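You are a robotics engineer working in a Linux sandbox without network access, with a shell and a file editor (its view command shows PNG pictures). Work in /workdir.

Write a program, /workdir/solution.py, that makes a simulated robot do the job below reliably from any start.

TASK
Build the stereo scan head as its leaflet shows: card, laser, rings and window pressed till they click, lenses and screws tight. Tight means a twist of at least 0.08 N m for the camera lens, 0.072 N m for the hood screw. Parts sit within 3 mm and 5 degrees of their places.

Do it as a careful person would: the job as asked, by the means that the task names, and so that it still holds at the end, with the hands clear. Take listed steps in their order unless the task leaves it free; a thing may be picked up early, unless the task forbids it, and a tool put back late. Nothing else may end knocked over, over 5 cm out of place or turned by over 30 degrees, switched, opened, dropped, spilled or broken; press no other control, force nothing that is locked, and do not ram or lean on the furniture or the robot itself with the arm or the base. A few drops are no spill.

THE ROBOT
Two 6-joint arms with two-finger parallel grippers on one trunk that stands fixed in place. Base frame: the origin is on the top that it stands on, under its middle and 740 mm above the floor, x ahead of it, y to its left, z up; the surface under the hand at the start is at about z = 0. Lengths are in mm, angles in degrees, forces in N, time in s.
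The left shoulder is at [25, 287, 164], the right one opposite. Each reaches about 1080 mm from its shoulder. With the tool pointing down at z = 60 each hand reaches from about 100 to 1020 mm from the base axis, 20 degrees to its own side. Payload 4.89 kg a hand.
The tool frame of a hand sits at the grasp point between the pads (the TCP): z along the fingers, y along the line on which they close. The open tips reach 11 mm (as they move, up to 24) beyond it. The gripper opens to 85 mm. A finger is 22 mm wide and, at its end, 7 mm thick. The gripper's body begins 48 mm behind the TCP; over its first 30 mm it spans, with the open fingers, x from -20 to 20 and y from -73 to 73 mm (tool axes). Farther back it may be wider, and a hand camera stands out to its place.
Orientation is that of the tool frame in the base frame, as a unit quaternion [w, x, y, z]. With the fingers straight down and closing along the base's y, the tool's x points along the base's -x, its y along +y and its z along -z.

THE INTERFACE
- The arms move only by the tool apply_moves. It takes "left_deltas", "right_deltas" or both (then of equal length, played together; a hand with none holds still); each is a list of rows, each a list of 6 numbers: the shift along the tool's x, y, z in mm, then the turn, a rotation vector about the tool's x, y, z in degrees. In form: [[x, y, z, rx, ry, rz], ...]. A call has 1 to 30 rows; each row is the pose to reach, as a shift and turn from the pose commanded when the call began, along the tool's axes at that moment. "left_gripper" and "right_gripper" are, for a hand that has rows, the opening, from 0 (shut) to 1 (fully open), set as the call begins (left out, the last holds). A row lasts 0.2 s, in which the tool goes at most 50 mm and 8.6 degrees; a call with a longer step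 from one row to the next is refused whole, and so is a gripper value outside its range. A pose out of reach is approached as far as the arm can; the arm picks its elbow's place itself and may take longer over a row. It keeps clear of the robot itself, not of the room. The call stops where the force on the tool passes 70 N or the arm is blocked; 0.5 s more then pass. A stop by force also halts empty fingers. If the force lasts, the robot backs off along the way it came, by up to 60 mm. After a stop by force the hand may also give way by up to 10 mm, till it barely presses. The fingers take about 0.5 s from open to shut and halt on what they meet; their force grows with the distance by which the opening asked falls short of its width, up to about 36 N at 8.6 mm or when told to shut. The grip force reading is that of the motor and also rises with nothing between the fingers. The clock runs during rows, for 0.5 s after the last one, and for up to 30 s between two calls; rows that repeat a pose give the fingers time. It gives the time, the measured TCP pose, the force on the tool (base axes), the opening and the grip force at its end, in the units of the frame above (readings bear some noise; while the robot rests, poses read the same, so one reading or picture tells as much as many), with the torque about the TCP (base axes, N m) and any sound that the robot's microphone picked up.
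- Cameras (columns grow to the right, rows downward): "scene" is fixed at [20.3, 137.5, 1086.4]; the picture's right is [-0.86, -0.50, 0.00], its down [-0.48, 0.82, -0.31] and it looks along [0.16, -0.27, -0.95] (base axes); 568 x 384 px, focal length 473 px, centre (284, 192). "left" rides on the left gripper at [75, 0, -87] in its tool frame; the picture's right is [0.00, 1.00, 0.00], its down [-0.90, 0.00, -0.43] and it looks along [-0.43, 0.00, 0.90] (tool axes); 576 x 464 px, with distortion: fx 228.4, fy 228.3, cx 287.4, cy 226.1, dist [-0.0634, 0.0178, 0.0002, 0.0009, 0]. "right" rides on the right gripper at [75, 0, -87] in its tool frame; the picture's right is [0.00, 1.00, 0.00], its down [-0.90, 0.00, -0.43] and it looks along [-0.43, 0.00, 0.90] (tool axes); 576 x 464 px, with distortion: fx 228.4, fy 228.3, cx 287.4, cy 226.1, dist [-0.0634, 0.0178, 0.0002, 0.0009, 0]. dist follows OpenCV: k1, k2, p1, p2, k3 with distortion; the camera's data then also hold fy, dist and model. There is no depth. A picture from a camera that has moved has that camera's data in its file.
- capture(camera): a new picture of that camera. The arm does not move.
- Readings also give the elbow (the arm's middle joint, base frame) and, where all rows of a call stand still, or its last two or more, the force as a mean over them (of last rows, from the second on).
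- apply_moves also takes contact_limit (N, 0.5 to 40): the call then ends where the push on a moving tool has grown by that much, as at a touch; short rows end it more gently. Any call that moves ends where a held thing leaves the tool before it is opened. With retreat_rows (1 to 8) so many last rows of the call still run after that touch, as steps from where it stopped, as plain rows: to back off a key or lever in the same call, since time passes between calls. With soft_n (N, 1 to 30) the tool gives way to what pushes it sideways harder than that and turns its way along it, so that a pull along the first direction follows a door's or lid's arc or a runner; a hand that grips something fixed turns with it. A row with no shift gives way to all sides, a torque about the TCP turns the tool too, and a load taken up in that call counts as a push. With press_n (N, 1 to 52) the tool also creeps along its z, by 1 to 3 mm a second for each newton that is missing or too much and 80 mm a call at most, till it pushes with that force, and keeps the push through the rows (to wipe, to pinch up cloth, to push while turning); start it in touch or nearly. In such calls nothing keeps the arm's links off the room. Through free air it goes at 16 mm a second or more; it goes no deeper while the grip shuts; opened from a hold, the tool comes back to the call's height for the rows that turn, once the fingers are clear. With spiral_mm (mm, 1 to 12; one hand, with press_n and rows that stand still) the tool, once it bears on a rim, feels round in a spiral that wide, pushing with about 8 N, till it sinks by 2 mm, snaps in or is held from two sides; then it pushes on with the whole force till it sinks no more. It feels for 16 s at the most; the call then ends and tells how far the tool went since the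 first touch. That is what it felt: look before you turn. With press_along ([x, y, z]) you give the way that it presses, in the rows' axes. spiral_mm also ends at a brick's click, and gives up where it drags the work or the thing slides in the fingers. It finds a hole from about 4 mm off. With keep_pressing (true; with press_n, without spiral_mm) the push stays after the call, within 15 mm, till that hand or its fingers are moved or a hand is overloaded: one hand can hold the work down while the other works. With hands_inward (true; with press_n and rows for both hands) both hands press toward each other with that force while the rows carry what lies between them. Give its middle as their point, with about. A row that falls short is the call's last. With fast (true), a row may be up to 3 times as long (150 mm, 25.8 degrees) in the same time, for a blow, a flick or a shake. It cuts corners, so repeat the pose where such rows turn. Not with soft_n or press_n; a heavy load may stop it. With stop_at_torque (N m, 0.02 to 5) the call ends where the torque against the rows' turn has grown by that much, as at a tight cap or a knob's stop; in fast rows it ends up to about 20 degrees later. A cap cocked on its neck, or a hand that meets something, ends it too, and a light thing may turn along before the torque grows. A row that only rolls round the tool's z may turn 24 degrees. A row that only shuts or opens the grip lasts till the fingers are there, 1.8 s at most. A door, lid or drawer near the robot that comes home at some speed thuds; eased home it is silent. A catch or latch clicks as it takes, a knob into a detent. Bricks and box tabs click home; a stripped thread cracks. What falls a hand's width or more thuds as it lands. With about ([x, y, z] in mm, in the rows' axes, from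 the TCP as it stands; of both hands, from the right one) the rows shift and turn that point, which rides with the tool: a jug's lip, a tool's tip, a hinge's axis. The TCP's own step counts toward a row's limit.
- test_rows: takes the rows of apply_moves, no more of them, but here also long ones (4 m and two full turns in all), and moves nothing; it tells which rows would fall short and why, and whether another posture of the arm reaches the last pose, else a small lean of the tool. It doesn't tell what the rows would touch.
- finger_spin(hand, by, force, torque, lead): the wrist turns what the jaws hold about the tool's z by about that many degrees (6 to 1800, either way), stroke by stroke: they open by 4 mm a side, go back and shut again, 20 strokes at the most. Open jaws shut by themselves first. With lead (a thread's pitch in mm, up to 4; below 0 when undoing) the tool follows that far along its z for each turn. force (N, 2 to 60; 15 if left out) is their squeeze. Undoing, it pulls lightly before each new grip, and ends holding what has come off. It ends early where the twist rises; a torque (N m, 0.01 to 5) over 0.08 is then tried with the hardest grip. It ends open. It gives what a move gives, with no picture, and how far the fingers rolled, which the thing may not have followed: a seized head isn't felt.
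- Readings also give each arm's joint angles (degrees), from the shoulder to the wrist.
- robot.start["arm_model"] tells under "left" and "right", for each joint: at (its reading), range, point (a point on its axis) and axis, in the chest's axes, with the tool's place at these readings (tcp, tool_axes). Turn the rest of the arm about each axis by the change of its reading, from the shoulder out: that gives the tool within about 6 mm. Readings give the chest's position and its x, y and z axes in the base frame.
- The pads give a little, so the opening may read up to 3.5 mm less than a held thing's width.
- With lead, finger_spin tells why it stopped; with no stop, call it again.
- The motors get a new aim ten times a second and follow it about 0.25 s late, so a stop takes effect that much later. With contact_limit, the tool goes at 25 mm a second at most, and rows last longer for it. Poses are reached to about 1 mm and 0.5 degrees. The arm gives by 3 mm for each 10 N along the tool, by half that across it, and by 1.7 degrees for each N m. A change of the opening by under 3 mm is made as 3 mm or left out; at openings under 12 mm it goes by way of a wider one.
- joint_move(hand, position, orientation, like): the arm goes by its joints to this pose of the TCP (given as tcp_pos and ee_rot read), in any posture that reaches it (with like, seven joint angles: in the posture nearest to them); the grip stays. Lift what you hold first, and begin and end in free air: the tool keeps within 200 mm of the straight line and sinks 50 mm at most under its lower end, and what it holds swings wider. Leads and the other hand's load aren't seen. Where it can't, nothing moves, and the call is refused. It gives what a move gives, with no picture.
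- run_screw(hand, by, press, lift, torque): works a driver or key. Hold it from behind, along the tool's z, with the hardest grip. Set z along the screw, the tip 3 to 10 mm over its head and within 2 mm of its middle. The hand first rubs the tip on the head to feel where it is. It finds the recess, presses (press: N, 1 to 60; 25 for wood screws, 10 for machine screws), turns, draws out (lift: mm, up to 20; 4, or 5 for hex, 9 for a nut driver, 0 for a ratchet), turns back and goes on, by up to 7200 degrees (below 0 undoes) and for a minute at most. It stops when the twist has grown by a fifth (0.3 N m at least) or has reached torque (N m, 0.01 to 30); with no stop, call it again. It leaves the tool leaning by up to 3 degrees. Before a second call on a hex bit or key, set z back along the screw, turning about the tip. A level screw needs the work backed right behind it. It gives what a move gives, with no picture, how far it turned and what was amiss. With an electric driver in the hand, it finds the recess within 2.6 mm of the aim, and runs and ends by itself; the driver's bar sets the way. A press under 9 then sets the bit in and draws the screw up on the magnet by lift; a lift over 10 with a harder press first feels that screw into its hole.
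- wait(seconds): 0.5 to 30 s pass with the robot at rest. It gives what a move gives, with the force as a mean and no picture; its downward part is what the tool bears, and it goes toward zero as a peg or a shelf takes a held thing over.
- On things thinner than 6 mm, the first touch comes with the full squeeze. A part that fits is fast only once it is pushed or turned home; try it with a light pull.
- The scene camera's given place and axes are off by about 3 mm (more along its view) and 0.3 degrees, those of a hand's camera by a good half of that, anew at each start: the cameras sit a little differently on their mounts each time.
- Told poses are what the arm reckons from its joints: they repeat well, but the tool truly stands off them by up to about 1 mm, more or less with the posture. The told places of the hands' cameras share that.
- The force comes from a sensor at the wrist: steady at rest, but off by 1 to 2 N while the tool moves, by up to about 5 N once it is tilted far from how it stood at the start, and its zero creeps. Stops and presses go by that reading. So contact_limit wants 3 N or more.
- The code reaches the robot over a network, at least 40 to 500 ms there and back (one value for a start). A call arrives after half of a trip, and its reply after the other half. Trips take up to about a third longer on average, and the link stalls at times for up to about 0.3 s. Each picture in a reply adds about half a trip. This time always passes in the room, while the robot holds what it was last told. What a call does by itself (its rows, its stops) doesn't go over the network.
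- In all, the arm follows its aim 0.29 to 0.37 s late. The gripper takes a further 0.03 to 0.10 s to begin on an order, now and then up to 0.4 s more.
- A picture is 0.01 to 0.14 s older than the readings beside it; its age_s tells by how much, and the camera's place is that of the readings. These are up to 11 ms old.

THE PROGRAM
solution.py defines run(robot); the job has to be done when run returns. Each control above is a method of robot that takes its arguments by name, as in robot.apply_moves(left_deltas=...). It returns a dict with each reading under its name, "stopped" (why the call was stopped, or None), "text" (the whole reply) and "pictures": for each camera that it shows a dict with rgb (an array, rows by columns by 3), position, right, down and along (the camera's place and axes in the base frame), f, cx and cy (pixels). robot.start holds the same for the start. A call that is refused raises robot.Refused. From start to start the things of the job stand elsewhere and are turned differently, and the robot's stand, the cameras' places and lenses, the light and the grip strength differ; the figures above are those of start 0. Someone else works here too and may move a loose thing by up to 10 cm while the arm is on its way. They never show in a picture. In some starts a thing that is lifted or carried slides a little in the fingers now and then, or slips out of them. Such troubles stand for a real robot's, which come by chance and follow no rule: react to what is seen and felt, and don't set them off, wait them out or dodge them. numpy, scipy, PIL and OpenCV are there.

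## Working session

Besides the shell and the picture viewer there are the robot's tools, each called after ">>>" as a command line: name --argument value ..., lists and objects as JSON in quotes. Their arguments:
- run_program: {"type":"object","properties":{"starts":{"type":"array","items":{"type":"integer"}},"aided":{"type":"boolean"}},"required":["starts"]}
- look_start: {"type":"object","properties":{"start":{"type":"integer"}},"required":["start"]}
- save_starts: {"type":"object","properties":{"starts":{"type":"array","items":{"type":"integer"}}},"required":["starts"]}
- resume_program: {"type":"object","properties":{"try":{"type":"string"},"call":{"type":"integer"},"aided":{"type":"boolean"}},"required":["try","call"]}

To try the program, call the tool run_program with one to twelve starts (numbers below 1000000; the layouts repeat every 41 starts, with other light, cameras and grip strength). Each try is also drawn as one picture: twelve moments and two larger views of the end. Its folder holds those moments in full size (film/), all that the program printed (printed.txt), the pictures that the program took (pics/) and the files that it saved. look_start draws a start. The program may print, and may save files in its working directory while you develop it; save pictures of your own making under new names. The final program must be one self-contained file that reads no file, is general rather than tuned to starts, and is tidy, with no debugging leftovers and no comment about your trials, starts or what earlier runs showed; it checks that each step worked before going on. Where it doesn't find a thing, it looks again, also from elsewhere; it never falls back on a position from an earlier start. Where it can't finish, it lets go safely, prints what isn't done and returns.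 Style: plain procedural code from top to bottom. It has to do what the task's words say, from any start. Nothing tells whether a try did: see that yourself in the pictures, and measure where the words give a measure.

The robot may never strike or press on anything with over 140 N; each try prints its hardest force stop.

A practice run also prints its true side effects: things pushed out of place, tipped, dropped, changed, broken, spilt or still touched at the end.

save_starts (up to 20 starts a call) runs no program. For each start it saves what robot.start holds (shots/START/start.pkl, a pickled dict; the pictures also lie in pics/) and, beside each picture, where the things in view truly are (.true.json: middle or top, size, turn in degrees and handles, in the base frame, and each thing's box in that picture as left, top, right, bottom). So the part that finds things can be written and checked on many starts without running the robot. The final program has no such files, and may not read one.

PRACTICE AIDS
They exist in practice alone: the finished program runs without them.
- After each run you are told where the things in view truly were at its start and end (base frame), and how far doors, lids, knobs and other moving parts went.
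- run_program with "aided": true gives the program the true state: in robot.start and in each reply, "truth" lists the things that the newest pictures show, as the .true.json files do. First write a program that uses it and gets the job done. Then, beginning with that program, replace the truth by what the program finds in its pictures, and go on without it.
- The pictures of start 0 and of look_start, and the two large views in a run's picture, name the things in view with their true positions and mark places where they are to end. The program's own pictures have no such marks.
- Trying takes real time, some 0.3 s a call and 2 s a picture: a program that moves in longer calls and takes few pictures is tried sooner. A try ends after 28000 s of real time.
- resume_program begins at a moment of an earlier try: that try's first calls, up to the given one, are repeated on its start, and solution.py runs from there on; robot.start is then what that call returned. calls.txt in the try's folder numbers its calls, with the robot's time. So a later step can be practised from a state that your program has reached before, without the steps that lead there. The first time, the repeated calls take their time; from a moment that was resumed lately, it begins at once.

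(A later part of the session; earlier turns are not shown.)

```bash
cd /workdir; cat src/i_handling.py src/j_fitting.py
```

```text
# ---------------------------------------------------------------- taking things and putting them down

def look_closely(thing, shot):
    """Correct a loose thing's pose from a close picture. Tells whether it is there."""
    kind, pose = thing["kind"], thing["pose"]
    model, others = MODELS[kind], standing(thing)
    middle, guesses, trust = carry(pose, middle_of(model)), [pose], 0.12
    if "holder" in thing:
        found = cards_in_holder([shot]) if look_closely(thing["holder"], shot) else [{"score": 0}]
        trust = 0.02
    elif off_rest(thing).max() > 1:
        found = [judge(model, pose, [shot], screens_of(others), tipping=0.2, amid=True)]
    else:
        if kind in ("chassis", "hood", "holder"):
            guesses = [pose @ shift(x=along) @ turn(z=flip) for along in (0, -5, 5) for flip in (0, 180)]
        elif abs(pose[2, 2]) < 0.9:
            guesses.append(shift(*middle) @ turn(z=180) @ shift(*-middle) @ pose)
        found = [judge(model, guess, [shot], screens_of(others), amid="stray" in thing) for guess in guesses]
        if kind not in ("chassis", "hood", "holder"):
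            zone = (middle[0] - 45, middle[0] + 45, middle[1] - 45, middle[1] + 45)
            rest = min(model["rests"], key=lambda rest: np.linalg.norm(rest[2, :3] - pose[2, :3]))
            found += sightings(kind, [shot], zone, [rest], others)
            trust = 0.08 if "stray" in thing or kind == "screw" else 0.02
    best = max(found, key=lambda sighting: sighting["score"] + trust * (sighting is found[0]))
    note("close", kind, np.array([sighting["score"] for sighting in found]), best.get("alike"), untwist(inverse(pose) @ best.get("pose", pose)))
    if best["score"] < model.get("sure", 0.6) - 0.1:
        return False
    locate(thing, best["pose"], [shot])
    return True


def shut_on(robot, hand, width, leeway=2.0):
    """Close the fingers. Tells whether they met something of that width."""
    set_grip(robot, hand, 0)
    if opening(hand) > width + 2:
        play(robot, hand, [aim[hand]] * 2)
    return max(width - 1.5 - leeway, 2) < opening(hand) < width + leeway


def release(robot, hand, margin):
    """Open the fingers by a margin. Returns the thing they held, with its last pose."""
    thing = held[hand]
    thing.update(pose=pose_of(thing), state="loose")
    held[hand] = None
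    set_grip(robot, hand, opening(hand) + margin)
    return thing


def approach(robot, thing, seat):
    """Bring a hand over a thing and look at it. Returns the way to take it, or None if it isn't there."""
    for attempt in range(4):
        ways = ways_to_take(thing, seat) or rough_ways(thing)
        if not ways:
            raise Trouble(f"there is no room to take the {thing['kind']}")
        way = ways[0]
        if attempt:
            near = [other for other in ways if other["hand"] == hand and other["merit"] > way["merit"] - 6 * attempt ** 3
                    and np.abs(untwist(inverse(hover) @ other["pose"]) - (0, 0, STAND_OFF, 0, 0, 0)).max() < 9]
            if near:
                return near[0]
        hand, hover = way["hand"], way["pose"] @ shift(z=-STAND_OFF)
        note("way", thing["kind"], hand, way["merit"], way.get("direct", "rough"), way["opening"], angle_between(hover[:3, 2], -UP))
        set_grip(robot, hand, way["opening"])
        try:
            travel(robot, hand, hover)
        except Trouble:
            bench["misses"].append((hand, grasp_of(thing, way["pose"])))
            raise
        if not look_closely(thing, snap(robot, hand)):
            return None
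    raise Trouble(f"the {thing['kind']} does not keep still")


def pinch_up(robot, hand, way):
    """Shut the fingers on a thing; where they ride up on a thin one, open and shut them again."""
    level = tool(hand)[2, 3]
    for _ in range(3):
        if not shut_on(robot, hand, way["width"], 6 if "swung" in way else 2):
            return False
        note("rose", tool(hand)[2, 3] - level)
        if way["width"] > 10 or tool(hand)[2, 3] < level + 0.55:
            return True
        set_grip(robot, hand, way["width"] + 7)
        glide(robot, hand, shift(z=level - aim[hand][2, 3]) @ aim[hand], 20)
    return False


def take(robot, thing, way):
    """Lower the hand over a thing, grip it and lift it. After a rough grip it has to be put down and taken afresh."""
    hand, pose, (tilt, rise) = way["hand"], way["pose"], off_rest(thing)
    flat = thing["kind"] in ("screw", "card") and abs(thing["pose"][2, 2]) < 0.5 and tilt < 5     # the tips feel for the ground
    rough = "swung" in way or tilt >= 5 or rise > 1 and not flat
    if abs(opening(hand) - way["opening"]) > 3:
        set_grip(robot, hand, way["opening"])
    glide(robot, hand, pose @ shift(z=-STAND_OFF + 8))
    glide(robot, hand, pose @ shift(z=-8), 40, contact_limit=5)
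    if np.linalg.norm(tool(hand)[:3, 3] - pose[:3, 3]) < 10:
        over = shift(z=3) @ pose
        play(robot, hand, [*straight(aim[hand], over, 20), over,
                           *straight(over, shift(z=-4 if flat else -0.3) @ pose, 7)], contact_limit=3)
    sweep = tip_reach(way["width"]) - tip_reach(way["opening"])     # the tips advance as they shut
    if flat and sweep > 1:
        glide(robot, hand, shift(z=sweep) @ aim[hand], 20)
    short = tool(hand)[2, 3] - pose[2, 3]
    note("short", short, untwist(inverse(pose) @ tool(hand)))
    if short > 2.5 or not pinch_up(robot, hand, way):
        set_grip(robot, hand, way["opening"])
        glide(robot, hand, pose @ shift(z=-STAND_OFF), 60)
        bench["misses"].append((hand, grasp_of(thing, pose)))
        raise Trouble(f"the {hand} hand missed the {thing['kind']}")
    reached = shift(z=-short * flat) @ tool(hand)
    thing.update(pose=way.get("swung", thing["pose"]), misfit=rough or thing.get("misfit"))
    thing.update(grasp=grasp_of(thing, pose @ shift(*(inverse(pose) @ reached)[:3, 3] * (1, 0, 1))),
                 ground=settled(thing["kind"], pose @ grasp_of(thing, pose)), state="held", width=opening(hand))
    for key in ("holder", "stray"):
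        thing.pop(key, None)
    held[hand] = thing
    glide(robot, hand, shift(z=4) @ pose @ shift(z=-STAND_OFF), 60)


def fetch(robot, thing, seat=None):
    """Pick a loose thing up, or else find out where it has gone."""
    if not thing.get("astray") and not thing.get("glimpsed"):
        way = approach(robot, thing, seat)
        if way is not None:
            return take(robot, thing, way)
        bench["mirages"].append((thing["kind"], core_of(thing).mean(0)))
    seek(robot, thing)


def lay_down(robot, hand, pose):
    """Set the thing in this hand down on the bench, at pose."""
    thing = held[hand]
    goal = pose @ inverse(thing["grasp"])
    travel(robot, hand, shift(z=STAND_OFF + 5) @ goal)
    glide(robot, hand, shift(z=14) @ goal, 60, contact_limit=5)
    glide(robot, hand, shift(z=-2) @ goal, 12, contact_limit=3)
    release(robot, hand, 14)
    thing.update(pose=pose, misfit=False)
    bench["upset"].add(thing["kind"])
    glide(robot, hand, aim[hand] @ shift(z=-STAND_OFF), 60)


def places_for(hand, swings):
    """Free poses on the bench for the thing in this hand, lying as it last did; the nearest first."""
    thing = held[hand]
    middle = carry(thing["ground"], middle_of(MODELS[thing["kind"]])) * (1, 1, 0)
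    for spot, swing in itertools.product(free_spots(middle)[:160], swings):
        pose = shift(*spot) @ turn(z=swing) @ shift(*-middle) @ thing["ground"]
        goal = pose @ inverse(thing["grasp"])
        if room(hand, [goal, goal @ shift(z=-STAND_OFF), shift(z=STAND_OFF) @ goal], thing["width"] + 14) > 4:
            balls = balls_of(MODELS[thing["kind"]])
            points = carry(pose, balls[:, :3])
            free = [distance_to(solid, carry(inverse(place), points)) for place, solids in screens_of(standing()) for solid in solids]
            if (np.min([clutter_distance(points), *free], 0) - balls[:, 3]).min() > 10:
                yield pose


def put_aside(robot, hand, suits=lambda pose: True):
    """Put the thing in this hand down, if possible in a pose that suits."""
    places = places_for(hand, (0, -30, 30, -60, 60, -90, 90, 180))
    first = next(places, None)
    if first is None:
        raise Trouble(f"there is no free place for the {held[hand]['kind']}")
    lay_down(robot, hand, next(filter(suits, itertools.chain([first], itertools.islice(places, 120))), first))


def hand_over(robot, giver, shown, grip):
    """Pass the thing to the other hand, which takes it by its top. One that had toppled is then stood up for a look."""
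    thing, taker = held[giver], OTHER[giver]
    width = GRIPS[thing["kind"]][1]
    set_grip(robot, taker, width + 14)
    thing["misfit"] = True
    waiting = {giver: shown, taker: shown @ thing["grasp"] @ grip @ shift(z=-STAND_OFF)}
    for first in (giver, taker):
        travel(robot, first, waiting[first])
        if go_to(robot, OTHER[first], solve_arm(OTHER[first], waiting[OTHER[first]])):
            break
    else:
        raise Trouble("the hands find no way to meet")
    pose = pose_of(thing) @ grip
    glide(robot, taker, pose @ shift(z=-22), 80)
    glide(robot, taker, pose, 25, contact_limit=5)
    note("handover", untwist(inverse(pose) @ tool(taker)))
    if np.linalg.norm(tool(taker)[:3, 3] - pose[:3, 3]) > 2.5 or not shut_on(robot, taker, width):
        set_grip(robot, taker, width + 14)
        glide(robot, taker, pose @ shift(z=-STAND_OFF), 80)
        raise Trouble(f"the {taker} hand missed the {thing['kind']}")
    lag = (inverse(tool(taker)) @ pose_of(thing) @ grip)[:3, 3] * (1, 0, 1)
    release(robot, giver, 12)
    held[taker] = thing
    thing.update(state="held", width=opening(taker), ground=shift(*pose[:2, 3]), misfit=thing["kind"] in STANDING,
                 grasp=shift(*lag) @ grasp_of(dict(thing, pose=inverse(grip)), shift()))
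    glide(robot, giver, aim[giver] @ shift(z=-STAND_OFF), 60)


# ---------------------------------------------------------------- fitting a part

# How far above its seat a part enters the head, and how far above it stops if it lands on the rim of its hole.
ENTRIES = {"card": (8, 8), "sink": (8, 8), "laser": (8, 8), "module": (8, 8), "hood": (42, 8), "screw": (22, 22),
           "lens": (18, 12), "ring": (30, 6), "window": (6, 6)}
CLICKING = ("card", "laser", "ring", "window")
TWIST = {"screw": {"torque": 0.08, "force": 60}, "lens": {"torque": 0.12}}     # with a reserve over what is asked
SCREW_PITCH = 0.7


def clicked(since):
    return any(word in line for line in heard[since:] for word in ("snap", "click"))


def press(robot, hand, force):
    """Push along the tool with this force, then ease off again. Returns how far down that took the tool."""
    before = tool(hand)[2, 3]
    play(robot, hand, [aim[hand]] * (10 if force > 12 else 5), press_n=force)
    aim[hand] = tool(hand)
    sunk = before - tool(hand)[2, 3]
    play(robot, hand, [aim[hand]] * (6 if force > 12 else 3), press_n=1.5)
    aim[hand] = tool(hand)
    return sunk


def line_up(robot, hand, goals, rise, asides=(0,)):
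    """Bring the hand over the first of the poses that goals() gives, and look at the head.

    Returns that pose as the picture has corrected it, or None if there is none.
    """
    goal = None
    for _ in range(4):
        poses = goals()
        near = [pose for pose in poses if goal is not None and np.abs(untwist(inverse(goal) @ pose)).max() < 6]
        if near or not poses:
            return near[0] if near else None
        goal = poses[0]
        hovers = [shift(z=rise) @ goal @ shift(y=aside) for aside in asides]
        travel(robot, hand, max(hovers, key=lambda hover: min(room(hand, [hover], opening(hand), held[hand]), 12)))
        see_head(robot, snap(robot, hand))
    raise Trouble("the head does not keep still")


def next_spot(tries, rim):
    """Where the hole most likely is (x, y in the tool's axes), after these tries: spot, landing, height."""
    spots = np.mgrid[-4:4.1:0.2, -3:3.1:0.2].reshape(2, -1).T
    odds = (1 + ((spots / (2.0, 1.5)) ** 2).sum(1)) ** -4.0
    for spot, landing, short in tries:
        aimed_at, hit = (np.exp(-(np.linalg.norm(spots - point, axis=1) / 0.6) ** 3) for point in (spot, landing))
        odds *= (1 - 0.3 * aimed_at) * (1 + 9 * hit if short < rim - 2.5 else 1 - 0.9 * hit)
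    return spots[odds.argmax()]


def feel_way_in(robot, hand, goal, kind):
    """Lower the part; where it lands on a rim, lift it and try beside that spot. Tells whether it went in."""
    rim, tries = ENTRIES[kind][1] - 0.5, []
    lag = (tool(hand)[:3, 3] - aim[hand][:3, 3]) * (1, 1, 0)
    for count in range(20):
        spot = next_spot(tries, rim)
        target = shift(*-lag) @ goal @ shift(*spot) @ turn(z=(0, 0.4, -0.4)[count % 3] * (count > 5))
        raised = shift(z=(ENTRIES[kind][1] + 2) * (count > 0)) @ aim[hand]
        beside = shift(z=raised[2, 3] - target[2, 3]) @ target
        play(robot, hand, [*straight(aim[hand], raised, 30), beside, beside,
                           *straight(beside, shift(z=-3) @ target, 11)], contact_limit=3.5)
        lag += 0.4 * (tool(hand)[:3, 3] - target[:3, 3] - lag) * (1, 1, 0)
        landing, short = (inverse(goal) @ tool(hand))[:2, 3], tool(hand)[2, 3] - goal[2, 3]
        note("touch", short)
        rim = max(rim, short)
        if short > 1.5 and kind not in TWIST:
            short -= press(robot, hand, 10)
        note("probe", spot, landing, short)
        if short < {"screw": 16.5, "lens": 11}.get(kind, rim - 2):
            return True
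        tries.append((spot, landing, short))
    return False


def insert(robot, hand, goal):
    """Take the part down into its seat, and press it home if it has to click."""
    thing, since = held[hand], len(heard)
    kind = thing["kind"]
    depth, rim = ENTRIES[kind]
    above = shift(z=depth + 16) @ goal
    if np.linalg.norm(tool(hand)[:3, 3] - above[:3, 3]) > 40:
        travel(robot, hand, shift(z=14) @ above)
    glide(robot, hand, above, 80, contact_limit=6)
    glide(robot, hand, shift(z=rim + 3) @ goal, 15, contact_limit=4)
    entered = feel_way_in(robot, hand, goal, kind)
    for force in (24, 32) if entered and kind in CLICKING else ():
        if not clicked(since):
            press(robot, hand, force)
            note("pressed", force, clicked(since), tool(hand)[2, 3] - goal[2, 3])
    if not clicked(since) and (kind in CLICKING or not entered):
        glide(robot, hand, shift(z=depth + 30) @ aim[hand], 30)
        thing["misfit"] = True
        raise Trouble(f"the {kind} does not go in")


def feel_top(robot, hand, pose, top, width=0.0):
    """Set the finger tips down under pose. Returns by how much what they touch is higher than top."""
    level = pose @ shift(z=-tip_reach(width))
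    level = shift(z=top - lowest_tip(level, width)) @ level
    if aim[hand][2, 3] < level[2, 3] + 8:
        glide(robot, hand, shift(z=level[2, 3] + 12 - aim[hand][2, 3]) @ aim[hand], 40)
    glide(robot, hand, shift(z=16) @ level, 80)
    set_grip(robot, hand, width)
    glide(robot, hand, shift(z=-7) @ level, 9, contact_limit=3)
    note("top", tool(hand)[2, 3] - level[2, 3])
    return tool(hand)[2, 3] - level[2, 3]


def fit_part(robot, hand, seat):
    """Set the part in this hand into its seat and check that it sits there; a threaded one is only started."""
    thing = held[hand]
    kind = thing["kind"]
    goal = line_up(robot, hand, lambda: [pose for _, pose in fitting_poses(hand, kind, seat, thing["grasp"])],
                   ENTRIES[kind][0] + (38 if seat[2, 3] < DECK and kind != "hood" else 28),
                   (115, -115, 80, -80, 0) if kind == "hood" else (0,))
    if goal is None:
        return
    insert(robot, hand, goal)
    release(robot, hand, 7)
    glide(robot, hand, shift(z=8) @ aim[hand], 40)
    excess = 0.0
    if kind not in (*TWIST, "ring"):
        top = carry(head_pose() @ seat, (-8, 0, HOOD_TOP) if kind == "hood" else (0, 0, height_of(kind)))
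        excess = feel_top(robot, hand, frame(top, goal[:3, :3]), top[2])
    if excess > 1.5:
        excess -= press(robot, hand, 20)
    glide(robot, hand, shift(z=STAND_OFF) @ aim[hand])
    note("fitted", kind, excess)
    thing["pose"] = shift(z=max(excess, 0)) @ head_pose() @ seat
    if abs(excess) > 2.5 + 4 * abs(goal[2, 0]):
        thing["misfit"] = True
        raise Trouble(f"the {kind} does not sit as it should")
    if kind in TWIST:
        thing.update(state="started", hand=hand, rounds=0)
    else:
        add_to_head(thing, seat)
        see_head(robot, snap(robot, hand))


# ---------------------------------------------------------------- screwing a part in with the fingers

def roll(robot, hand, pose, angle, pause=1, **options):
    """After a pause of so many rows, roll the tool about its z to this angle from pose."""
    start = untwist(inverse(pose) @ aim[hand])[5]
    angles = [start] * pause + list(np.linspace(start, angle, int(abs(angle - start) / 23.5) + 2)[1:])
    play(robot, hand, [pose @ turn(z=angle) for angle in angles], **options)


def stroke(robot, hand, pose, kind, start, by):
    """From this roll angle, turn the part on by so many degrees. Tells whether that met the twist asked."""
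    roll(robot, hand, pose, start)
    stop = take_in(robot.finger_spin(hand=hand, by=float(by), lead=0.01, **TWIST[kind]))["stopped"] or ""
    aim[hand] = pose @ turn(z=untwist(inverse(pose) @ tool(hand))[5])
    if np.linalg.norm(tool(hand)[:3, 3] - pose[:3, 3]) > 0.9:
        play(robot, hand, [aim[hand]])
    note("spin", stop, untwist(inverse(pose) @ tool(hand))) if stop else 0
    return "rose to the torque" in stop or any(float(twist) > 0.088 for twist in re.findall(r"([\d.]+) N m", stop))


def turn_screw(robot, hand, over, half, thing):
    """Spin a screw home with quick strokes, in which the pads slip at last, and try its twist.

    Returns whether it held the twist, and how far its head still stands off the hood.
    """
    top, roof = carry(thing["pose"], (0, 0, height_of("screw")))[2], head_pose()[2, 3] + ROOF
    excess, tight = feel_top(robot, hand, over, top), False
    if not -2.8 < excess < 7.5:
        return False, excess
    level = feel_top(robot, hand, over, roof, 16)
    pose = frame((*over[:2, 3], tool(hand)[2, 3] + 0.5), over[:3, :3])
    for _ in range(int((max(excess - level + 0.2, 0) / SCREW_PITCH * 360 + 480) / (2 * half))):
        roll(robot, hand, pose, -half, 2, **{hand + "_gripper": 0.2})
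        roll(robot, hand, pose, half, 2, **{hand + "_gripper": 0.0})
    set_grip(robot, hand, 16)
    for _ in range(5):
        tight = tight or stroke(robot, hand, pose, "screw", -half, 2 * half)
    return tight, feel_top(robot, hand, over, top) - level


def turn_lens(robot, hand, over, half, thing):
    """Turn a lens in till two strokes in a row meet the twist. Returns whether they did, and how high it stands."""
    glide(robot, hand, shift(z=22) @ over, 80)
    glide(robot, hand, over, 25, contact_limit=4)
    pose, firm = aim[hand] if tool(hand)[2, 3] > over[2, 3] + 3 else over, 0
    for _ in range(int(1500 / (2 * half)) + 3):
        firm = firm + 1 if stroke(robot, hand, pose, "lens", *((-20, 40) if firm else (-half, 2 * half))) else 0
        if firm == 2 or "hold nothing" in now["text"]:
            break
    return firm == 2, feel_top(robot, hand, over, carry(thing["pose"], (0, 0, height_of("lens")))[2])


def tighten(robot, thing, seat):
    """Screw a started part in, and check that it is tight and has gone right down."""
    kind = thing["kind"]
    hand = max(HANDS, key=lambda hand: min(turning_room(hand, kind, seat)[0], 30) + 8 * (hand == thing["hand"]))
    if turning_room(hand, kind, seat)[0] < 10:
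        raise Trouble(f"there is no room to turn the {kind}")
    set_grip(robot, hand, GRIPS[kind][1] + 9)
    over = line_up(robot, hand, lambda: [turning_room(hand, kind, seat)[1]], STAND_OFF)
    thing.update(pose=head_pose() @ seat, rounds=thing["rounds"] + 1)
    tight, excess = (turn_screw if kind == "screw" else turn_lens)(robot, hand, over, turning_room(hand, kind, seat)[0], thing)
    glide(robot, hand, shift(z=STAND_OFF) @ aim[hand])
    note("tightened", kind, tight, excess)
    if excess < -2.8:
        thing.update(state="loose", astray=True)
    elif excess > 2.2 and thing["rounds"] > 1:
        thing.update(state="loose", misfit=True, pose=shift(z=excess) @ thing["pose"])
    seated = -2.8 <= excess < (0.5 if kind == "screw" else 1.8)
    if not seated or not tight and thing["rounds"] < 3:
        raise Trouble(f"the {kind} is not tight")
    if not tight:
        print(f"the {kind} is turned as tight as the fingers can, but its twist could not be read")
    add_to_head(thing, seat)
    see_head(robot, snap(robot, hand))
```

```bash
cd /workdir; cat src/e_finding.py
```

```text
# ---------------------------------------------------------------- finding things by shape and colour

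COLOURS = ("red", "copper", "yellow", "blue", "green", "dark", "hole", "grey", "slate", "steel", "metal", "light", "open")


def ramp(value, low, high):
    return np.clip((value - low) / (high - low), 0, 1)


def colours_of(shot):
    """How well each pixel fits each of COLOURS (0 to 1)."""
    if "colours" not in shot:
        red, green, blue, coolness = cv2.split(shot["layers"][:LOWEST_ROW] / FULL["int16"])
        light, top = (red + green + blue) / 3, np.maximum(np.maximum(red, green), blue) + 0.08
        warm, sallow, cool = (red - green) / top, (green - blue) / top, (blue - red) / top
        hues = [ramp(warm, 0.25, 0.4) * ramp(sallow, 0.18, 0.08), ramp(warm, 0.14, 0.24) * ramp(sallow, 0.06, 0.15),
                ramp(sallow, 0.2, 0.35) * ramp(warm, 0.32, 0.2) * ramp(cool, -0.15, -0.3), ramp(cool, 0.33, 0.48),
                ramp(warm, -0.12, -0.27) * ramp(sallow, 0.02, 0.13)]
        plain = 1 - np.maximum.reduce(hues)
        around = cv2.blur(cv2.morphologyEx(cv2.blur(coolness, (3, 3)), cv2.MORPH_OPEN, np.ones((21, 21))), (9, 9))
        steel = ramp(coolness - np.maximum(around, -0.04), 0.025, 0.09) * ramp(light, 0.15, 0.3)
        tones = [ramp(light, 0.45, 0.3) * plain, ramp(light, 0.65, 0.4),
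                 ramp(light, 0.1, 0.2) * ramp(light, 0.9, 0.78) * ramp(cool, -0.01, 0.06) * plain,
                 ramp(coolness, 0.05, 0.11) * ramp(light, 0.2, 0.3) * plain,
                 steel * plain, ramp(light, 0.25, 0.45) * plain, ramp(light, 0.55, 0.72) * plain,
                 ramp(light, 0.25, 0.45) * np.maximum(ramp(cool, 0.08, 0.03), ramp(light, 0.8, 0.9)) * (1 - hues[1])]
        shot["colours"] = [np.uint8(255 * fit + 0.5) for fit in hues + tones]
    return shot["colours"]


def swatches(model):
    """Points on and round a thing that tell it in a picture: place, normal, colour and group.

    The groups below zero form a halo just outside the body, where the bench should show.
    """
    if "swatches" not in model:
        solids = model["solids"]
        low = np.min([solid["middle"] - solid["half"] for solid in solids], 0) - 6
        high = np.max([solid["middle"] + solid["half"] for solid in solids], 0) + 6
        cloud = np.random.default_rng(0).uniform(low, high, (60000, 3))

        def depth(points):
            return np.min([distance_to(solid, points) for solid in solids], 0)

        cloud = cloud[np.abs(depth(cloud) - 3) < 3]
        normals = unit(np.stack([depth(cloud + 0.01 * axis) - depth(cloud) for axis in np.eye(3)], 1))
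        skin = cloud - depth(cloud)[:, None] * normals
        group = np.argmin([distance_to(solid, cloud) for solid in solids], 0)
        names = np.array([str(solid["colour"]) for solid in solids], "U8")[group]
        names[(np.abs(normals[:, 2]) > 0.01) & (np.abs(normals[:, 2]) < 0.99)] = "None"
        for index, mark in enumerate(model.get("marks", ())):
            inside = distance_to(dict(mark, half=mark["half"] + (0, 0, 99)), skin)
            level = (normals[:, 2] * np.sign(mark["half"][2]) > 0.9) & (np.abs(skin[:, 2] - mark["middle"][2] - mark["half"][2]) < 0.5)
            names[level & (inside < 1)] = "None"
            well = level & (inside < -0.4 * mark["half"][0])
            names[well], group[well] = mark["colour"], len(solids) + index
        rows = []
        for index in np.unique(group):
            mine = np.flatnonzero((group == index) & np.isin(names, COLOURS))[:60 if index < len(solids) else 12]
            rows.append(np.c_[skin[mine] - 0.8 * normals[mine], normals[mine],
                              [COLOURS.index(name) for name in names[mine]], [index] * len(mine)])
        if model["body"]:
            sides = np.c_[normals, -normals].argmax(1)
            for side in range(6):
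                mine = np.flatnonzero(sides == side)[:24]
                rows.append(np.c_[skin[mine] + 3.5 * normals[mine], normals[mine],
                                  [COLOURS.index(model["body"])] * len(mine), [-1 - side] * len(mine)])
        model["swatches"] = np.vstack(rows)
    return model["swatches"]


def likeness(model, poses, shots, strictness=2.0, screens=(), amid=False):
    """How well the pictures show the thing in each of these poses (0 to 1).

    The higher the strictness, the more a single patch of the wrong colour counts. Amid other things, no bench
    need show round it.
    """
    marks, poses = swatches(model), np.asarray(poses)
    colour, group = marks[:, 6].astype(int), marks[:, 7].astype(int)
    members, halo = (group[:, None] == np.unique(group)).astype(float), group < 0
    points = marks[:, :3] @ np.swapaxes(poses[:, :3, :3], 1, 2) + poses[:, None, :3, 3]
    normals = marks[:, 3:6] @ np.swapaxes(poses[:, :3, :3], 1, 2)
    found, seen = 0.0, 0.0
    for shot in shots:
        facing = (unit(camera(shot)[:3, 3] - points) * normals).sum(-1)
        pixels = project(shot, points)
        weight = np.where(halo, ramp(np.abs(facing), 0.45, 0.25), ramp(facing, 0.15, 0.6))
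        weight *= sample(unhidden(shot), pixels) * (halo | (points[..., 2] > model.get("shaded below", -np.inf)))
        if screens:
            weight *= halo | in_view(shot, points.reshape(-1, 3), screens).reshape(weight.shape)
        fits = np.empty(weight.shape)
        for index in np.unique(colour):
            fits[:, colour == index] = sample(colours_of(shot)[index], pixels[:, colour == index])
        if halo.any():
            fits[:, halo] = (1 - fits[:, halo]) * (0.5 + 0.5 * np.maximum(sample(colours_of(shot)[-1], pixels[:, halo]), amid))
        found += (weight * fits) @ members
        seen += weight @ members
    say = np.minimum(seen / (3 * len(shots)), 1)
    badness = (say * (0.1 + 0.9 * found / (seen + 1e-6)) ** -strictness).sum(1) / (say.sum(1) + 1e-6)
    return ramp(say.sum(1), 0.5, model.get("patches", 2)) / (badness + 1e-6) ** (1 / strictness)


def best_shots(shots, point, count=4, aslant=0.0):
    """The pictures of one hand that show this point nearest, from about that far (mm) off its plumb line."""
    merit = []
    for shot in shots:
        way = camera(shot)[:3, 3] - point
        seen = sample(unhidden(shot), project(shot, np.array([[point]])))[0, 0]
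        merit.append(seen / np.hypot(1.5 * (np.hypot(*way[:2]) - aslant), way[2]))
    hand = shots[int(np.argmax(merit))]["hand"]
    ranked = [i for i in np.argsort(merit)[::-1] if merit[i] > 0.62 * max(merit) > 0]
    return [shots[i] for i in ranked if shots[i]["hand"] == hand][:count]


def from_above(shots, layer, height, zone, step):
    """A grid over the zone (x0, x1, y0, y1) at this height, and what a layer of the pictures shows on it."""
    grid = np.mgrid[zone[0]:zone[1]:step, zone[2]:zone[3]:step, height:height + 0.5][..., 0].transpose(1, 2, 0)
    found, seen = 0.0, 1e-4
    for shot in shots:
        pixels = project(shot, grid)
        weight = sample(unhidden(shot), pixels) * unit(camera(shot)[:3, 3] - grid)[..., 2] ** 6
        found, seen = found + weight * sample(layer(shot), pixels), seen + weight
    return grid, np.float32(found / seen)


def blobs(shots, colour, height, radius, zone, others):
    """Middles of the blobs of that colour and size in the zone, beside the others; the clearest first."""
    step = 1.5 if radius < 8 else 2.0
    grid, plan_view = from_above(shots, lambda shot: colours_of(shot)[COLOURS.index(colour)], height, zone, step)
    for other in others:
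        balls = balls_of(MODELS[other["kind"]])
        for (x, y, _), size in zip(carry(other["pose"], balls[:, :3]) - grid[0, 0], balls[:, 3]):
            cv2.circle(plan_view, (round(y / step), round(x / step)), round((size + 2) / step), 0, -1)
    inner, outer = (cv2.GaussianBlur(plan_view, (0, 0), share * radius / step) for share in (0.7, 1.5))
    peaks = (inner - outer == cv2.dilate(inner - outer, np.ones((int(2 * radius / step) + 1,) * 2))) & (inner - outer > 0.04)
    return grid[peaks][np.argsort((outer - inner)[peaks])]


def at_rest(places, rest):
    """Poses of a thing that lies in this way at these places (x, y, yaw)."""
    cosine, sine = np.cos(np.radians(places[:, 2])), np.sin(np.radians(places[:, 2]))
    ground = np.tile(np.eye(4), (len(places), 1, 1))
    ground[:, 0, 0], ground[:, 0, 1], ground[:, 1, 0], ground[:, 1, 1] = cosine, -sine, sine, cosine
    ground[:, :2, 3] = places[:, :2]
    return ground @ rest


def climb(model, rest, place, shots, steps, turning):
    """The pose near place (x, y, yaw) in which the thing is most like its pictures."""
    swing = np.degrees(1 / max(np.abs(swatches(model)[:, :3] - middle_of(model)).max(), 10))
    moves = np.array(list(itertools.product((0, -1, 1), (0, -1, 1), (0, -swing, swing) if turning else (0,))))
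    for step in steps:
        for _ in range(5):
            scores = likeness(model, at_rest(place + step * moves, rest), shots, 0.3)
            place = place + step * moves[scores.argmax()]
            if scores.argmax() == 0:
                break
    return at_rest(place[None], rest)[0], scores.max()


def judge(model, pose, shots, screens=(), reaches=(6, 4, 2.5, 2), tipping=0, amid=False):
    """Refine a thing's pose by its edges, and score how well it fits (0 to 1). With tipping it may rise and tilt."""
    centre = carry(pose, middle_of(model))
    turning = model.get("period") != 0 or abs(pose[2, 2]) < 0.99
    slack = (3, 3, 3 * tipping, 6 * tipping, 6 * tipping, 6 * turning)
    refined, share, _ = fit(model, pose, shots, slack, shift(*centre), reaches, screens)
    alike = likeness(model, [refined], shots, screens=screens, amid=amid)[0]
    weight = model.get("by edges", 0.5)
    return {"pose": refined, "alike": alike, "share": share, "score": alike ** (1 - weight) * share ** weight}


def seeds(model, shots, zone, others, rise=0):
    """Spots, apart from the others, where the thing's key colour shows, and its heading if that is plain."""
    colour, height, radius, *span = model["key"]
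    spots = [spot for spot in blobs(shots, colour, height + rise, radius, zone, others) if not covered(spot[None], others)][:20]
    if not span:
        return [(spot, None) for spot in spots]
    return [((a + b) / 2, heading(a - b)) for a, b in itertools.permutations(spots, 2)
            if abs(np.linalg.norm(a - b) - span[0]) < 12]


def sightings(kind, shots, zone, rests, others=()):
    """Where the pictures seem to show a thing of this kind, apart from the others; the best first."""
    model, found = MODELS[kind], []
    _, _, radius, *span = model["key"]
    spread = np.linspace(-1, 1, 3 if span or radius < 30 else 7) * max(radius / 2.5, 3)
    for (spot, bearing), rest in itertools.product(seeds(model, shots, zone, others), rests):
        views = best_shots(shots, spot, *model.get("views", (3,)))
        period = model.get("period", 360) if abs(rest[2, 2]) > 0.9 else 360
        yaws = [bearing] if span else np.arange(0, max(period, 1), 18 if radius < 30 else 10)
        places = np.array(list(itertools.product(spot[0] + spread, spot[1] + spread, yaws)))
        scores = likeness(model, at_rest(places, rest), views, 0.3).reshape(-1, len(yaws)) if views else np.zeros((1, 1))
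        by_yaw = scores.max(0)
        peaks = np.flatnonzero((by_yaw >= np.maximum(np.roll(by_yaw, 1), np.roll(by_yaw, -1))) & (by_yaw > 0.3))
        for index in peaks[np.argsort(-by_yaw[peaks])][:4]:
            start = places[scores[:, index].argmax() * len(yaws) + index]
            pose, alike = climb(model, rest, start, views, (3.0, 1.0), period > 0)
            if alike > 0.5:
                sighting = judge(model, pose, views, screens_of(others))
                if 0.4 < sighting["score"] < 0.7:
                    again = judge(model, sighting["pose"], views, screens_of(others), (8, 5, 3, 2))
                    sighting = max(sighting, again, key=lambda result: result["score"])
                found.append(dict(sighting, kind=kind, state="loose"))
    return sorted(found, key=lambda sighting: -sighting["score"])


def hoods_on_side(shots, zone, others):
    """Sightings of the hood lying on its side, where the pictures show a band as wide and as high as that."""
    model, bands, found = MODELS["hood"], [], []
    grid, plan_view = from_above(shots, lambda shot: np.int16(shot["layers"] @ (0.3, 0.3, 0.3, 1.5)), 58, zone, 2.0)
    plan_view, size = cv2.GaussianBlur(plan_view, (0, 0), 0.8), int(np.hypot(*plan_view.shape))
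    for yaw in np.arange(0, 180, 1.5):
        onto = shift(*np.array(plan_view.shape) / 2) @ turn(z=yaw) @ shift(-size / 2, -size / 2)
        turned = cv2.warpAffine(plan_view.T, onto[:2, [0, 1, 3]], (size, size), flags=cv2.INTER_LINEAR | cv2.WARP_INVERSE_MAP)
        rise = cv2.blur(np.clip(np.roll(turned, -1, 0) - np.roll(turned, 1, 0), -0.06, 0.06), (117, 1))
        band = np.minimum(np.roll(rise, 11, 0), -np.roll(rise, -11, 0))
        row, column = np.unravel_index(band.argmax(), band.shape)
        bands.append((band.max(), *grid[0, 0, :2] + 2 * carry(onto, (column, row, 0))[:2], yaw))
    bands = np.array(bands)
    peaks = bands[bands[:, 0] == ndimage.maximum_filter1d(bands[:, 0], 7, mode="wrap")]
    for (_, x, y, yaw), along, rest in itertools.product(peaks[np.argsort(-peaks[:, 0])[:3]], (0, -9, 9), model["rests"][1:]):
        views = best_shots(shots, np.array([x, y, 58]), 6)
        for flip in (0, 180) if views else ():
            pose = shift(x, y) @ turn(z=yaw + flip) @ shift(along) @ rest
            found.append(dict(judge(model, pose, views, screens_of(others), (8, 5, 3, 2)), kind="hood", state="loose"))
    return found


def shaken(model, poses, reach, swing):
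    """Each pose shifted (mm) and turned (degrees) at random by about so much, and kept above the bench."""
    middle, balls, result = middle_of(model), balls_of(model), poses.copy()
    turns = Rotation.from_rotvec(chance.normal(size=(len(poses), 3)) * swing, degrees=True)
    result[:, :3, :3] = poses[:, :3, :3] @ turns.as_matrix()
    result[:, :3, 3] += (poses - result)[:, :3, :3] @ middle + chance.normal(size=(len(poses), 3)) * reach
    result[:, 2, 3] = np.maximum(result[:, 2, 3], (balls[:, 3] - result[:, 2, :3] @ balls[:, :3].T).max(1))
    return result


def tumble(model, start, shots, swing):
    """The few poses near start, turned by about swing (about its axes), in which a thing is most like its pictures."""
    middle = middle_of(model)
    way = np.mean([camera(shot)[:3, 3] for shot in shots], 0) - carry(start, middle)
    poses = np.tile(start, (1500 if np.min(swing) else 400, 1, 1))
    poses[:, :3, 3] += np.outer(chance.uniform(-25, 25, len(poses)) / way[2], way)
    poses, leaders = shaken(model, poses, model["key"][2] / 4, swing), []
    axes = [2] if model.get("period") == 0 else [0, 2]
    for pose in poses[np.argsort(-likeness(model, poses, shots, 0.3, amid=True))[:150]]:
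        if all((pose * other)[:3, axes].sum(0).min() < 0.9 or np.abs(pose - other)[:3, 3].max() > 10 for other in leaders):
            leaders.append(pose)
    leaders, lever = leaders[:8 if np.min(swing) else 3], np.abs(swatches(model)[:, :3] - middle).max(0)
    pace = np.degrees(1 / np.hypot(np.roll(lever, 1), np.roll(lever, 2))) * (np.array(swing) > 0)
    for reach in (4, 3, 3, 2, 2, 1.5, 1, 1):
        broods = shaken(model, np.repeat(leaders, 40, 0), reach * np.array([0.7, 0.7, 1.2]), reach * pace)
        broods[::40] = leaders
        scores = likeness(model, broods, shots, 0.3, amid=True).reshape(-1, 40)
        leaders = broods[scores.argmax(1) + 40 * np.arange(len(scores))]
    return leaders[scores.max(1) > max(0.55, 0.85 * scores.max())]


def play_under(thing, others):
    """How far a thing is from touching the bench or one of the others; below zero where it would be in them."""
    balls = balls_of(MODELS[thing["kind"]])
    points = carry(thing["pose"], balls[:, :3])
    free = [distance_to(solid, carry(inverse(pose), points)) for pose, solids in screens_of(others) for solid in solids]
    return (np.min([points[:, 2], *free], 0) - balls[:, 3]).min()


def strays(kind, shots, zone, others):
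    """Sightings of a thing in any attitude: it may be leaning on the others or lying on top of them."""
    model, found, screens = MODELS[kind], [], screens_of(others)
    alike = [other for other in others if MODELS[other["kind"]]["key"][0] == model["key"][0]]
    spots = []
    for rise, masked in ((5, others), (15, alike), (40, alike)):
        spots += [(spot, bearing) for spot, bearing in seeds(model, shots, zone, masked, rise)[:4]
                  if bearing is not None or all(np.linalg.norm((spot - tried) * (1, 1, 0.3)) > 6 for tried, _ in spots)]
    for spot, bearing in spots:
        views = best_shots(shots, spot)
        attitudes = [(rest, 180 * (np.abs(rest[2, :3]) > 0.9)) for rest in model["rests"] if bearing is None]
        attitudes.append((turn(z=bearing or 0), 180 if bearing is None else (25, 7, 3)))
        for attitude, swing in attitudes if len(views) > 1 else ():
            for pose in tumble(model, frame(spot, attitude[:3, :3]) @ shift(*-middle_of(model)), views, swing):
                sighting = dict(judge(model, pose, views, screens, tipping=1, amid=True), kind=kind, state="loose")
                tilt, rise = off_rest(sighting)
                if tilt < 6 and rise < 5:
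                    sighting.update(judge(model, settled(kind, sighting["pose"]), views, screens, amid=True))
                else:
                    sighting["score"] *= 0.9 + 0.05 * ramp(tilt, 10, 4)
                gap = play_under(sighting, others)
                found.append(dict(sighting, score=sighting["score"] * ramp(gap, -9, -3) * ramp(gap, 50, 3), stray=True))
    return sorted(found, key=lambda sighting: -sighting["score"])


def screens_of(others):
    return [(pose_of(thing), MODELS[thing["kind"]]["solids"]) for thing in others]


def covered(points, others):
    """Whether one of the points lies within the outline of one of these things, seen from above."""
    column = np.vstack([points * (1, 1, 0) + height * UP for height in (4, 9, 15, 25)])
    return any(distance_to(solid, carry(inverse(pose), column)).min() < 2.5
               for pose, solids in screens_of(others) for solid in solids)


def mottling(kind, pose, shots):
    """By how much the pictures vary more than a plain face would, where the thing should be patterned."""
    (lines, plain), total = PATTERNS[kind], 0.0
    for shot, (line, normal) in itertools.product(shots, lines):
        points = carry(pose, line)
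        facing = unit(camera(shot)[:3, 3] - points.mean(0)) @ pose[:3, :3] @ normal
        tones = sample(shot["layers"], project(shot, points[None]))[0, :, :3].mean(1)
        total += ramp(facing, 0.25, 0.6) * in_view(shot, points).all() * (np.abs(np.diff(tones)).mean() / (tones.mean() + 0.05) - plain)
    return total


def twins_of(kind, pose):
    """The poses that give a thing the same outline: as it is, spun, flipped, and both."""
    middle = middle_of(MODELS[kind])
    return [pose @ shift(*middle) @ turn(x=flip) @ turn(z=spin * (kind == "sink")) @ shift(*-middle)
            for flip in (0, 180) for spin in (0, 90)]


def locate(thing, pose, shots):
    """Note a thing's new pose. Of twin poses it gets the one that these and the earlier pictures bear out."""
    kind, last = thing["kind"], thing["pose"]
    if kind in (*PATTERNS, "window"):
        pose = max(twins_of(kind, pose), key=lambda twin: abs(twin[:3, 0] @ last[:3, 0]) + 2 * twin[:3, 2] @ last[:3, 2])
        signs = [mottling(kind, twin, shots) if kind in PATTERNS else len(shots) * judge(MODELS[kind], twin, shots)["share"]
                 for twin in twins_of(kind, pose)]
        signs = np.array(signs) + 0.7 * thing.get("signs", 0) * (np.linalg.norm((pose - last)[:3, 3]) < 8)
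        pose, thing["signs"] = twins_of(kind, pose)[signs.argmax()], signs[np.arange(4) ^ signs.argmax()]
    thing["pose"] = pose
```

```bash
cd /workdir; cat src/g_survey.py
```

```text
# ---------------------------------------------------------------- taking stock

BENCH, MIDDLE = (-40, 660, -560, 360), np.array([320.0, -80.0, 0.0])
EASIEST_FIRST = "chassis hood holder driver card module laser window ring lens sink screw".split()
# Where each hand's camera looks the bench over: x, y, z and its lean towards the far side.
OUTLOOKS = {"left": [(290, 150, 390, 35), (380, 200, 300, 0), (380, 0, 300, 0), (240, 0, 300, 0),
                     (110, 0, 300, 0), (100, 200, 300, 0), (240, 200, 300, 0)],
            "right": [(290, -300, 390, 35), (380, -380, 300, 0), (380, -190, 300, 0), (240, -190, 300, 0),
                      (100, -190, 300, 0), (240, -380, 300, 0)]}


def survey(robot, scatter):
    """Pairs of pictures from all over the bench, taken up to scatter (mm) beside the outlooks."""
    pairs = []
    for hand in HANDS:
        set_grip(robot, hand, 9)
        for x, y, z, lean in OUTLOOKS[hand]:
            first = fingers_down((x, y, z) + chance.uniform(-scatter, scatter, 3) * (1, 1, 0), 0) @ turn(y=-lean) @ shift(-75, 0, 87)
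            second = first @ shift(y=45 if hand == "right" else -45)
            if room(hand, [first, second], 9) > 10:
                travel(robot, hand, first)
                pairs.append([snap(robot, hand)])
                glide(robot, hand, second, 200)
                pairs[-1].append(snap(robot, hand))
        park(robot, hand)
    return pairs


def viewpoints(hand, point, height, count, aside=0):
    """Free poses that show the point to the hand's camera, from headings as far apart as may be."""
    poses = [fingers_down((point[0], point[1], height), yaw) @ shift(-30, aside) for yaw in range(-180, 180, 20)]
    poses = [pose for pose in poses if room(hand, [pose], opening(hand), held[hand]) > 15]
    poses.sort(key=lambda pose: solve_arm(hand, pose)[5])
    if len(poses) > count:
        poses = [poses[int((i + 0.5) * len(poses) / count)] for i in range(count)]
    return poses[::-1] if joints(hand)[5] > 0 else poses


def calibrate(robot, hand, targets, shots):
    """Find how the camera sits on its mount, by looking at one thing from all sides."""
    for target in targets:
        poses = viewpoints(hand, target["pose"][:3, 3], 95, 4)
        if len(poses) < 4 or np.ptp([solve_arm(hand, pose)[5] for pose in poses]) < 120:
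            continue
        views = best_shots([shot for shot in shots if shot["hand"] == hand], target["pose"][:3, 3], 3)
        for pose in poses:
            travel(robot, hand, pose)
            views.append(snap(robot, hand))
        _, share, _ = fit(MODELS[target["kind"]], target["pose"], views, (4, 4, 0, 0, 0, 2),
                          reaches=(10, 7, 4, 3, 2, 2), calibrate=True)
        note("calibrated", hand, target["kind"], round(share, 2), untwist(mount[hand]))
        if share > 0.45:
            return
        mount[hand] = np.eye(4)


def recognise(kind, shots, zone, doubt=0.0, near=False):
    """Add the things of this kind that the pictures show and that are not yet accounted for.

    Only a kind that has been upset may lie in any way; unless seen from near by, it then counts as just glimpsed.
    """
    model, others, upset = MODELS[kind], standing(), kind in bench["upset"]
    found = sightings(kind, shots, zone, model["rests"][:None if upset else 1], others)
    if kind == "card":
        found = [sighting for sighting in found if sighting["pose"][2, 2] < 0.9] + cards_in_holder(shots)
    if kind == "hood" and upset:
        found += hoods_on_side(shots, zone, others)
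    if upset and (near or max([sighting["score"] for sighting in found], default=0) < 0.8):
        found += strays(kind, shots, zone, others)
    for sighting in found:
        spots = carry(sighting["pose"], balls_of(model)[:, :3])
        if not near and settled(kind, sighting["pose"])[2, 2] != model["rests"][0][2, 2]:
            sighting["score"] *= 0.93
        if sighting["pose"][2, 2] < -0.9:
            sighting["score"] *= 0.82
        if clutter_distance(spots * (1, 1, 0) + 78 * UP).min() < 12 and not near:
            sighting["score"] *= 0.6
        sighting["score"] *= 0.87 ** sum(name == kind and np.linalg.norm(spots.mean(0) - spot) < 18
                                         for name, spot in bench["mirages"])
    for sighting in sorted(found, key=lambda sighting: -sighting["score"]):
        wanted = model["count"] > sum(thing["kind"] == kind for thing in things)
        if not wanted or sighting["score"] <= model.get("sure", 0.6) - doubt:
            break
        beside = [other for other in standing() if other is not sighting.get("holder")]
        if play_under(sighting, beside) > -6 if "stray" in sighting else not covered(core_of(sighting), beside):
            things.append(dict(sighting, glimpsed=upset and not near and "holder" not in sighting))
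            if near:
                locate(things[-1], sighting["pose"], shots)
            note("found", kind, sighting["score"], things[-1]["pose"][:3, 3], things[-1]["pose"][:3, 2], near, off_rest(things[-1]))


def core_of(thing):
    """Points along the middle of a thing."""
    model = MODELS[thing["kind"]]
    return carry(thing["pose"], (balls_of(model)[:, :3] + middle_of(model)) / 2)


def cards_in_holder(shots):
    """The ways in which the card may stand in the holder's slot, with their scores."""
    found = []
    for holder in [thing for thing in things if thing["kind"] == "holder"]:
        views = best_shots(shots, holder["pose"][:3, 3], *MODELS["card"]["views"])
        for first, second in itertools.product((0, 180), repeat=2) if views else ():
            pose = holder["pose"] @ turn(z=first) @ shift(0, -24.6, 4) @ turn(z=second)
            sighting = judge(MODELS["card"], pose, views, screens_of([holder]), amid=True)
            found.append(dict(sighting, kind="card", state="loose", pose=pose, holder=holder))
    return found


def take_stock(robot):
    """Look the whole bench over: find the head, the loose things and whatever else stands about."""
    first_time = bench["clutter"] is None
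    pairs = survey(robot, 0 if first_time else 45)
    shots = [shot for pair in pairs for shot in pair if shot["tool"][2, 2] < -0.95]
    things[:] = [thing for thing in things if thing["state"] != "loose" or thing.get("misfit") and not thing.get("astray")]
    bench.update(points=np.vstack([depth_points(*pair) for pair in pairs]), fixtures=[])
    if first_time:
        map_clutter()
        targets = []
        for kind in ("chassis", "ring"):
            found = sightings(kind, shots[::2], BENCH, MODELS[kind]["rests"][:1])
            targets += sorted(found, key=lambda sighting: -sighting["share"])[:MODELS[kind]["count"]]
        for hand in HANDS:
            calibrate(robot, hand, [target for target in targets if target["share"] > 0.4], shots)
        bench["points"] = np.vstack([depth_points(*pair) for pair in pairs])
    elif fitted():
        find_head(best_shots(shots, head_pose()[:3, 3], 6))
    map_clutter()
    for doubt, kind in itertools.product((0.0, 0.13), EASIEST_FIRST):
        if MODELS[kind]["count"] > sum(thing["kind"] == kind for thing in things):
            recognise(kind, shots, BENCH, doubt)
    map_clutter()


def look_round(robot, point, count=3, near=False):
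    """Pictures of the bench round a point, by the hand that gets the better views; from near by they are aslant."""
    options = []
    stations = [(0.0, point[2] + 95, 100), (0.0, point[2] + 95, -100), (0.1, point[2] + 135, 90)] if near else []
    for hand, (pull, height, aside) in itertools.product(HANDS, stations + [(0.0, 170, 0), (0.25, 170, 0), (0.5, 190, 0)]):
        poses = viewpoints(hand, point + pull * (MIDDLE - point), height, count, aside)
        merit = len(poses) - 4 * pull - 0.8 * (held[hand] is not None) - np.linalg.norm(tool(hand)[:3, 3] - point) / 2000
        if poses:
            merit += near * (np.ptp([solve_arm(hand, pose)[5] for pose in poses]) / 100 + 1.5 * (aside != 0))
            options.append((merit, hand, poses))
    if not options:
        raise Trouble("no hand gets a view of the place")
    _, hand, poses = max(options, key=lambda option: option[0])
    if held[hand] is None:
        set_grip(robot, hand, 9)
    shots = []
    for pose in poses:
        travel(robot, hand, pose)
        shots.append(snap(robot, hand))
    return shots


def seek(robot, thing):
    """Look for a thing round its last place, or from near by at one that has just been glimpsed."""
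    kind, near = thing["kind"], bool(thing.get("glimpsed"))
    point = carry(thing["pose"], middle_of(MODELS[kind]))
    shots = look_round(robot, point, 3 + near, near)
    forget(thing)
    if fitted() and np.linalg.norm(head_pose()[:3, 3] - point) < 200:
        track_head(shots)
    reach = 240 if not near else 130 if len(MODELS[kind]["key"]) > 3 else 70
    zone = (point[0] - reach, point[0] + reach, point[1] - reach, point[1] + reach)
    if kind == "card" and not near:
        holders = [other for other in things if other["kind"] == "holder"]
        for holder in holders:
            forget(holder)
        recognise("holder", shots, zone)
        things.extend(holders if all(other["kind"] != "holder" for other in things) else ())
    count = len(things)
    for doubt in (0.0, 0.13):
        if len(things) == count:
            recognise(kind, shots, zone, doubt, near)
    if near and len(things) == count:
        bench["mirages"].append((kind, point))
    map_clutter()


# ---------------------------------------------------------------- keeping track of the head

EDGED = ("chassis", "sink", "laser", "module", "hood", "ring")     # the parts whose edges mark the head


def fitted():
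    return sorted([thing for thing in things if thing["state"] == "fitted"], key=lambda thing: thing["rank"])


def head_pose():
    return fitted()[0]["pose"]


def add_to_head(thing, seat):
    """Count the thing as part of the head, and rebuild the model of what the head looks like."""
    thing.update(pose=head_pose() @ seat if fitted() else thing["pose"], rank=thing.get("rank", len(fitted())))
    thing.update(state="fitted", seat=seat)
    parts, kinds = fitted(), [part["kind"] for part in fitted()]
    model = {"solids": [], "marks": [], "body": None if "hood" in kinds else "grey"}
    for part in parts[kinds.index("hood") if "hood" in kinds else 0:]:
        place = part["seat"][:3, 3]
        model["marks"] = [mark for mark in model["marks"] if np.linalg.norm((mark["middle"] - place)[:2]) > 1]
        for key in ("solids", "marks"):
            model[key] += [dict(solid, middle=solid["middle"] + place, edged=solid["edged"] and part["kind"] in EDGED)
                           for solid in MODELS[part["kind"]].get(key, ())]
    if "hood" in kinds:
        model["solids"][0] = block(234, 58, 0, LEDGE + HOOD_TOP, "light", corner=2)
    MODELS["head"] = model


def track_head(shots, guesses=()):
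    """Follow the head by its edges, from its last pose or the guesses. Tells whether it was there."""
    results = []
    for guess in [head_pose(), *guesses]:
        pose, share, count = fit(MODELS["head"], guess, shots, (3, 3, 0, 0, 0, 2), reaches=(7, 4, 2.5, 2),
                                 screens=shots[0]["load"] if len(shots) == 1 else ())
        results.append((share * (count > 60) + 0.06 * (not results), pose))
        if results[-1][0] > 0.9:
            break
    share, pose = max(results, key=lambda result: result[0])
    note("head", share, len(results), count, untwist(inverse(head_pose()) @ pose))
    if share > 0.6:
        for part in fitted():
            part["pose"] = pose @ part["seat"]
    return share > 0.6


def find_head(shots):
    """Search the pictures for the head, within a hand's length of its last pose."""
    model, (x, y), yaw = MODELS["head"], head_pose()[:2, 3], heading(head_pose()[:3, 0])
    offsets, best = np.arange(-110, 111, 10), []
    for swing in range(-64, 65, 8):
        places = np.array(list(itertools.product(x + offsets, y + offsets, [yaw + swing])))
        scores = likeness(model, at_rest(places, shift()), shots[:3], 0.3)
        best.append((scores.max(), *places[scores.argmax()]))
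    guesses = [climb(model, shift(), np.array(place[1:]), shots[:3], (3.0, 1.0), True)[0] for place in sorted(best)[-4:]]
    return track_head(shots, [guess @ shift(x=along) for guess in guesses[::-1] for along in (0, -6, 6)])


def see_head(robot, shot):
    """Update the head's pose from this picture; if it is not there, look for it."""
    nearby = [head_pose() @ shift(x, y) for x, y in ((5, 0), (-5, 0), (0, 6), (0, -6), (11, 0), (-11, 0))]
    if not track_head([shot], nearby):
        if not find_head(look_round(robot, head_pose()[:3, 3])):
            raise Trouble("the head is not where it was")
        map_clutter()
```

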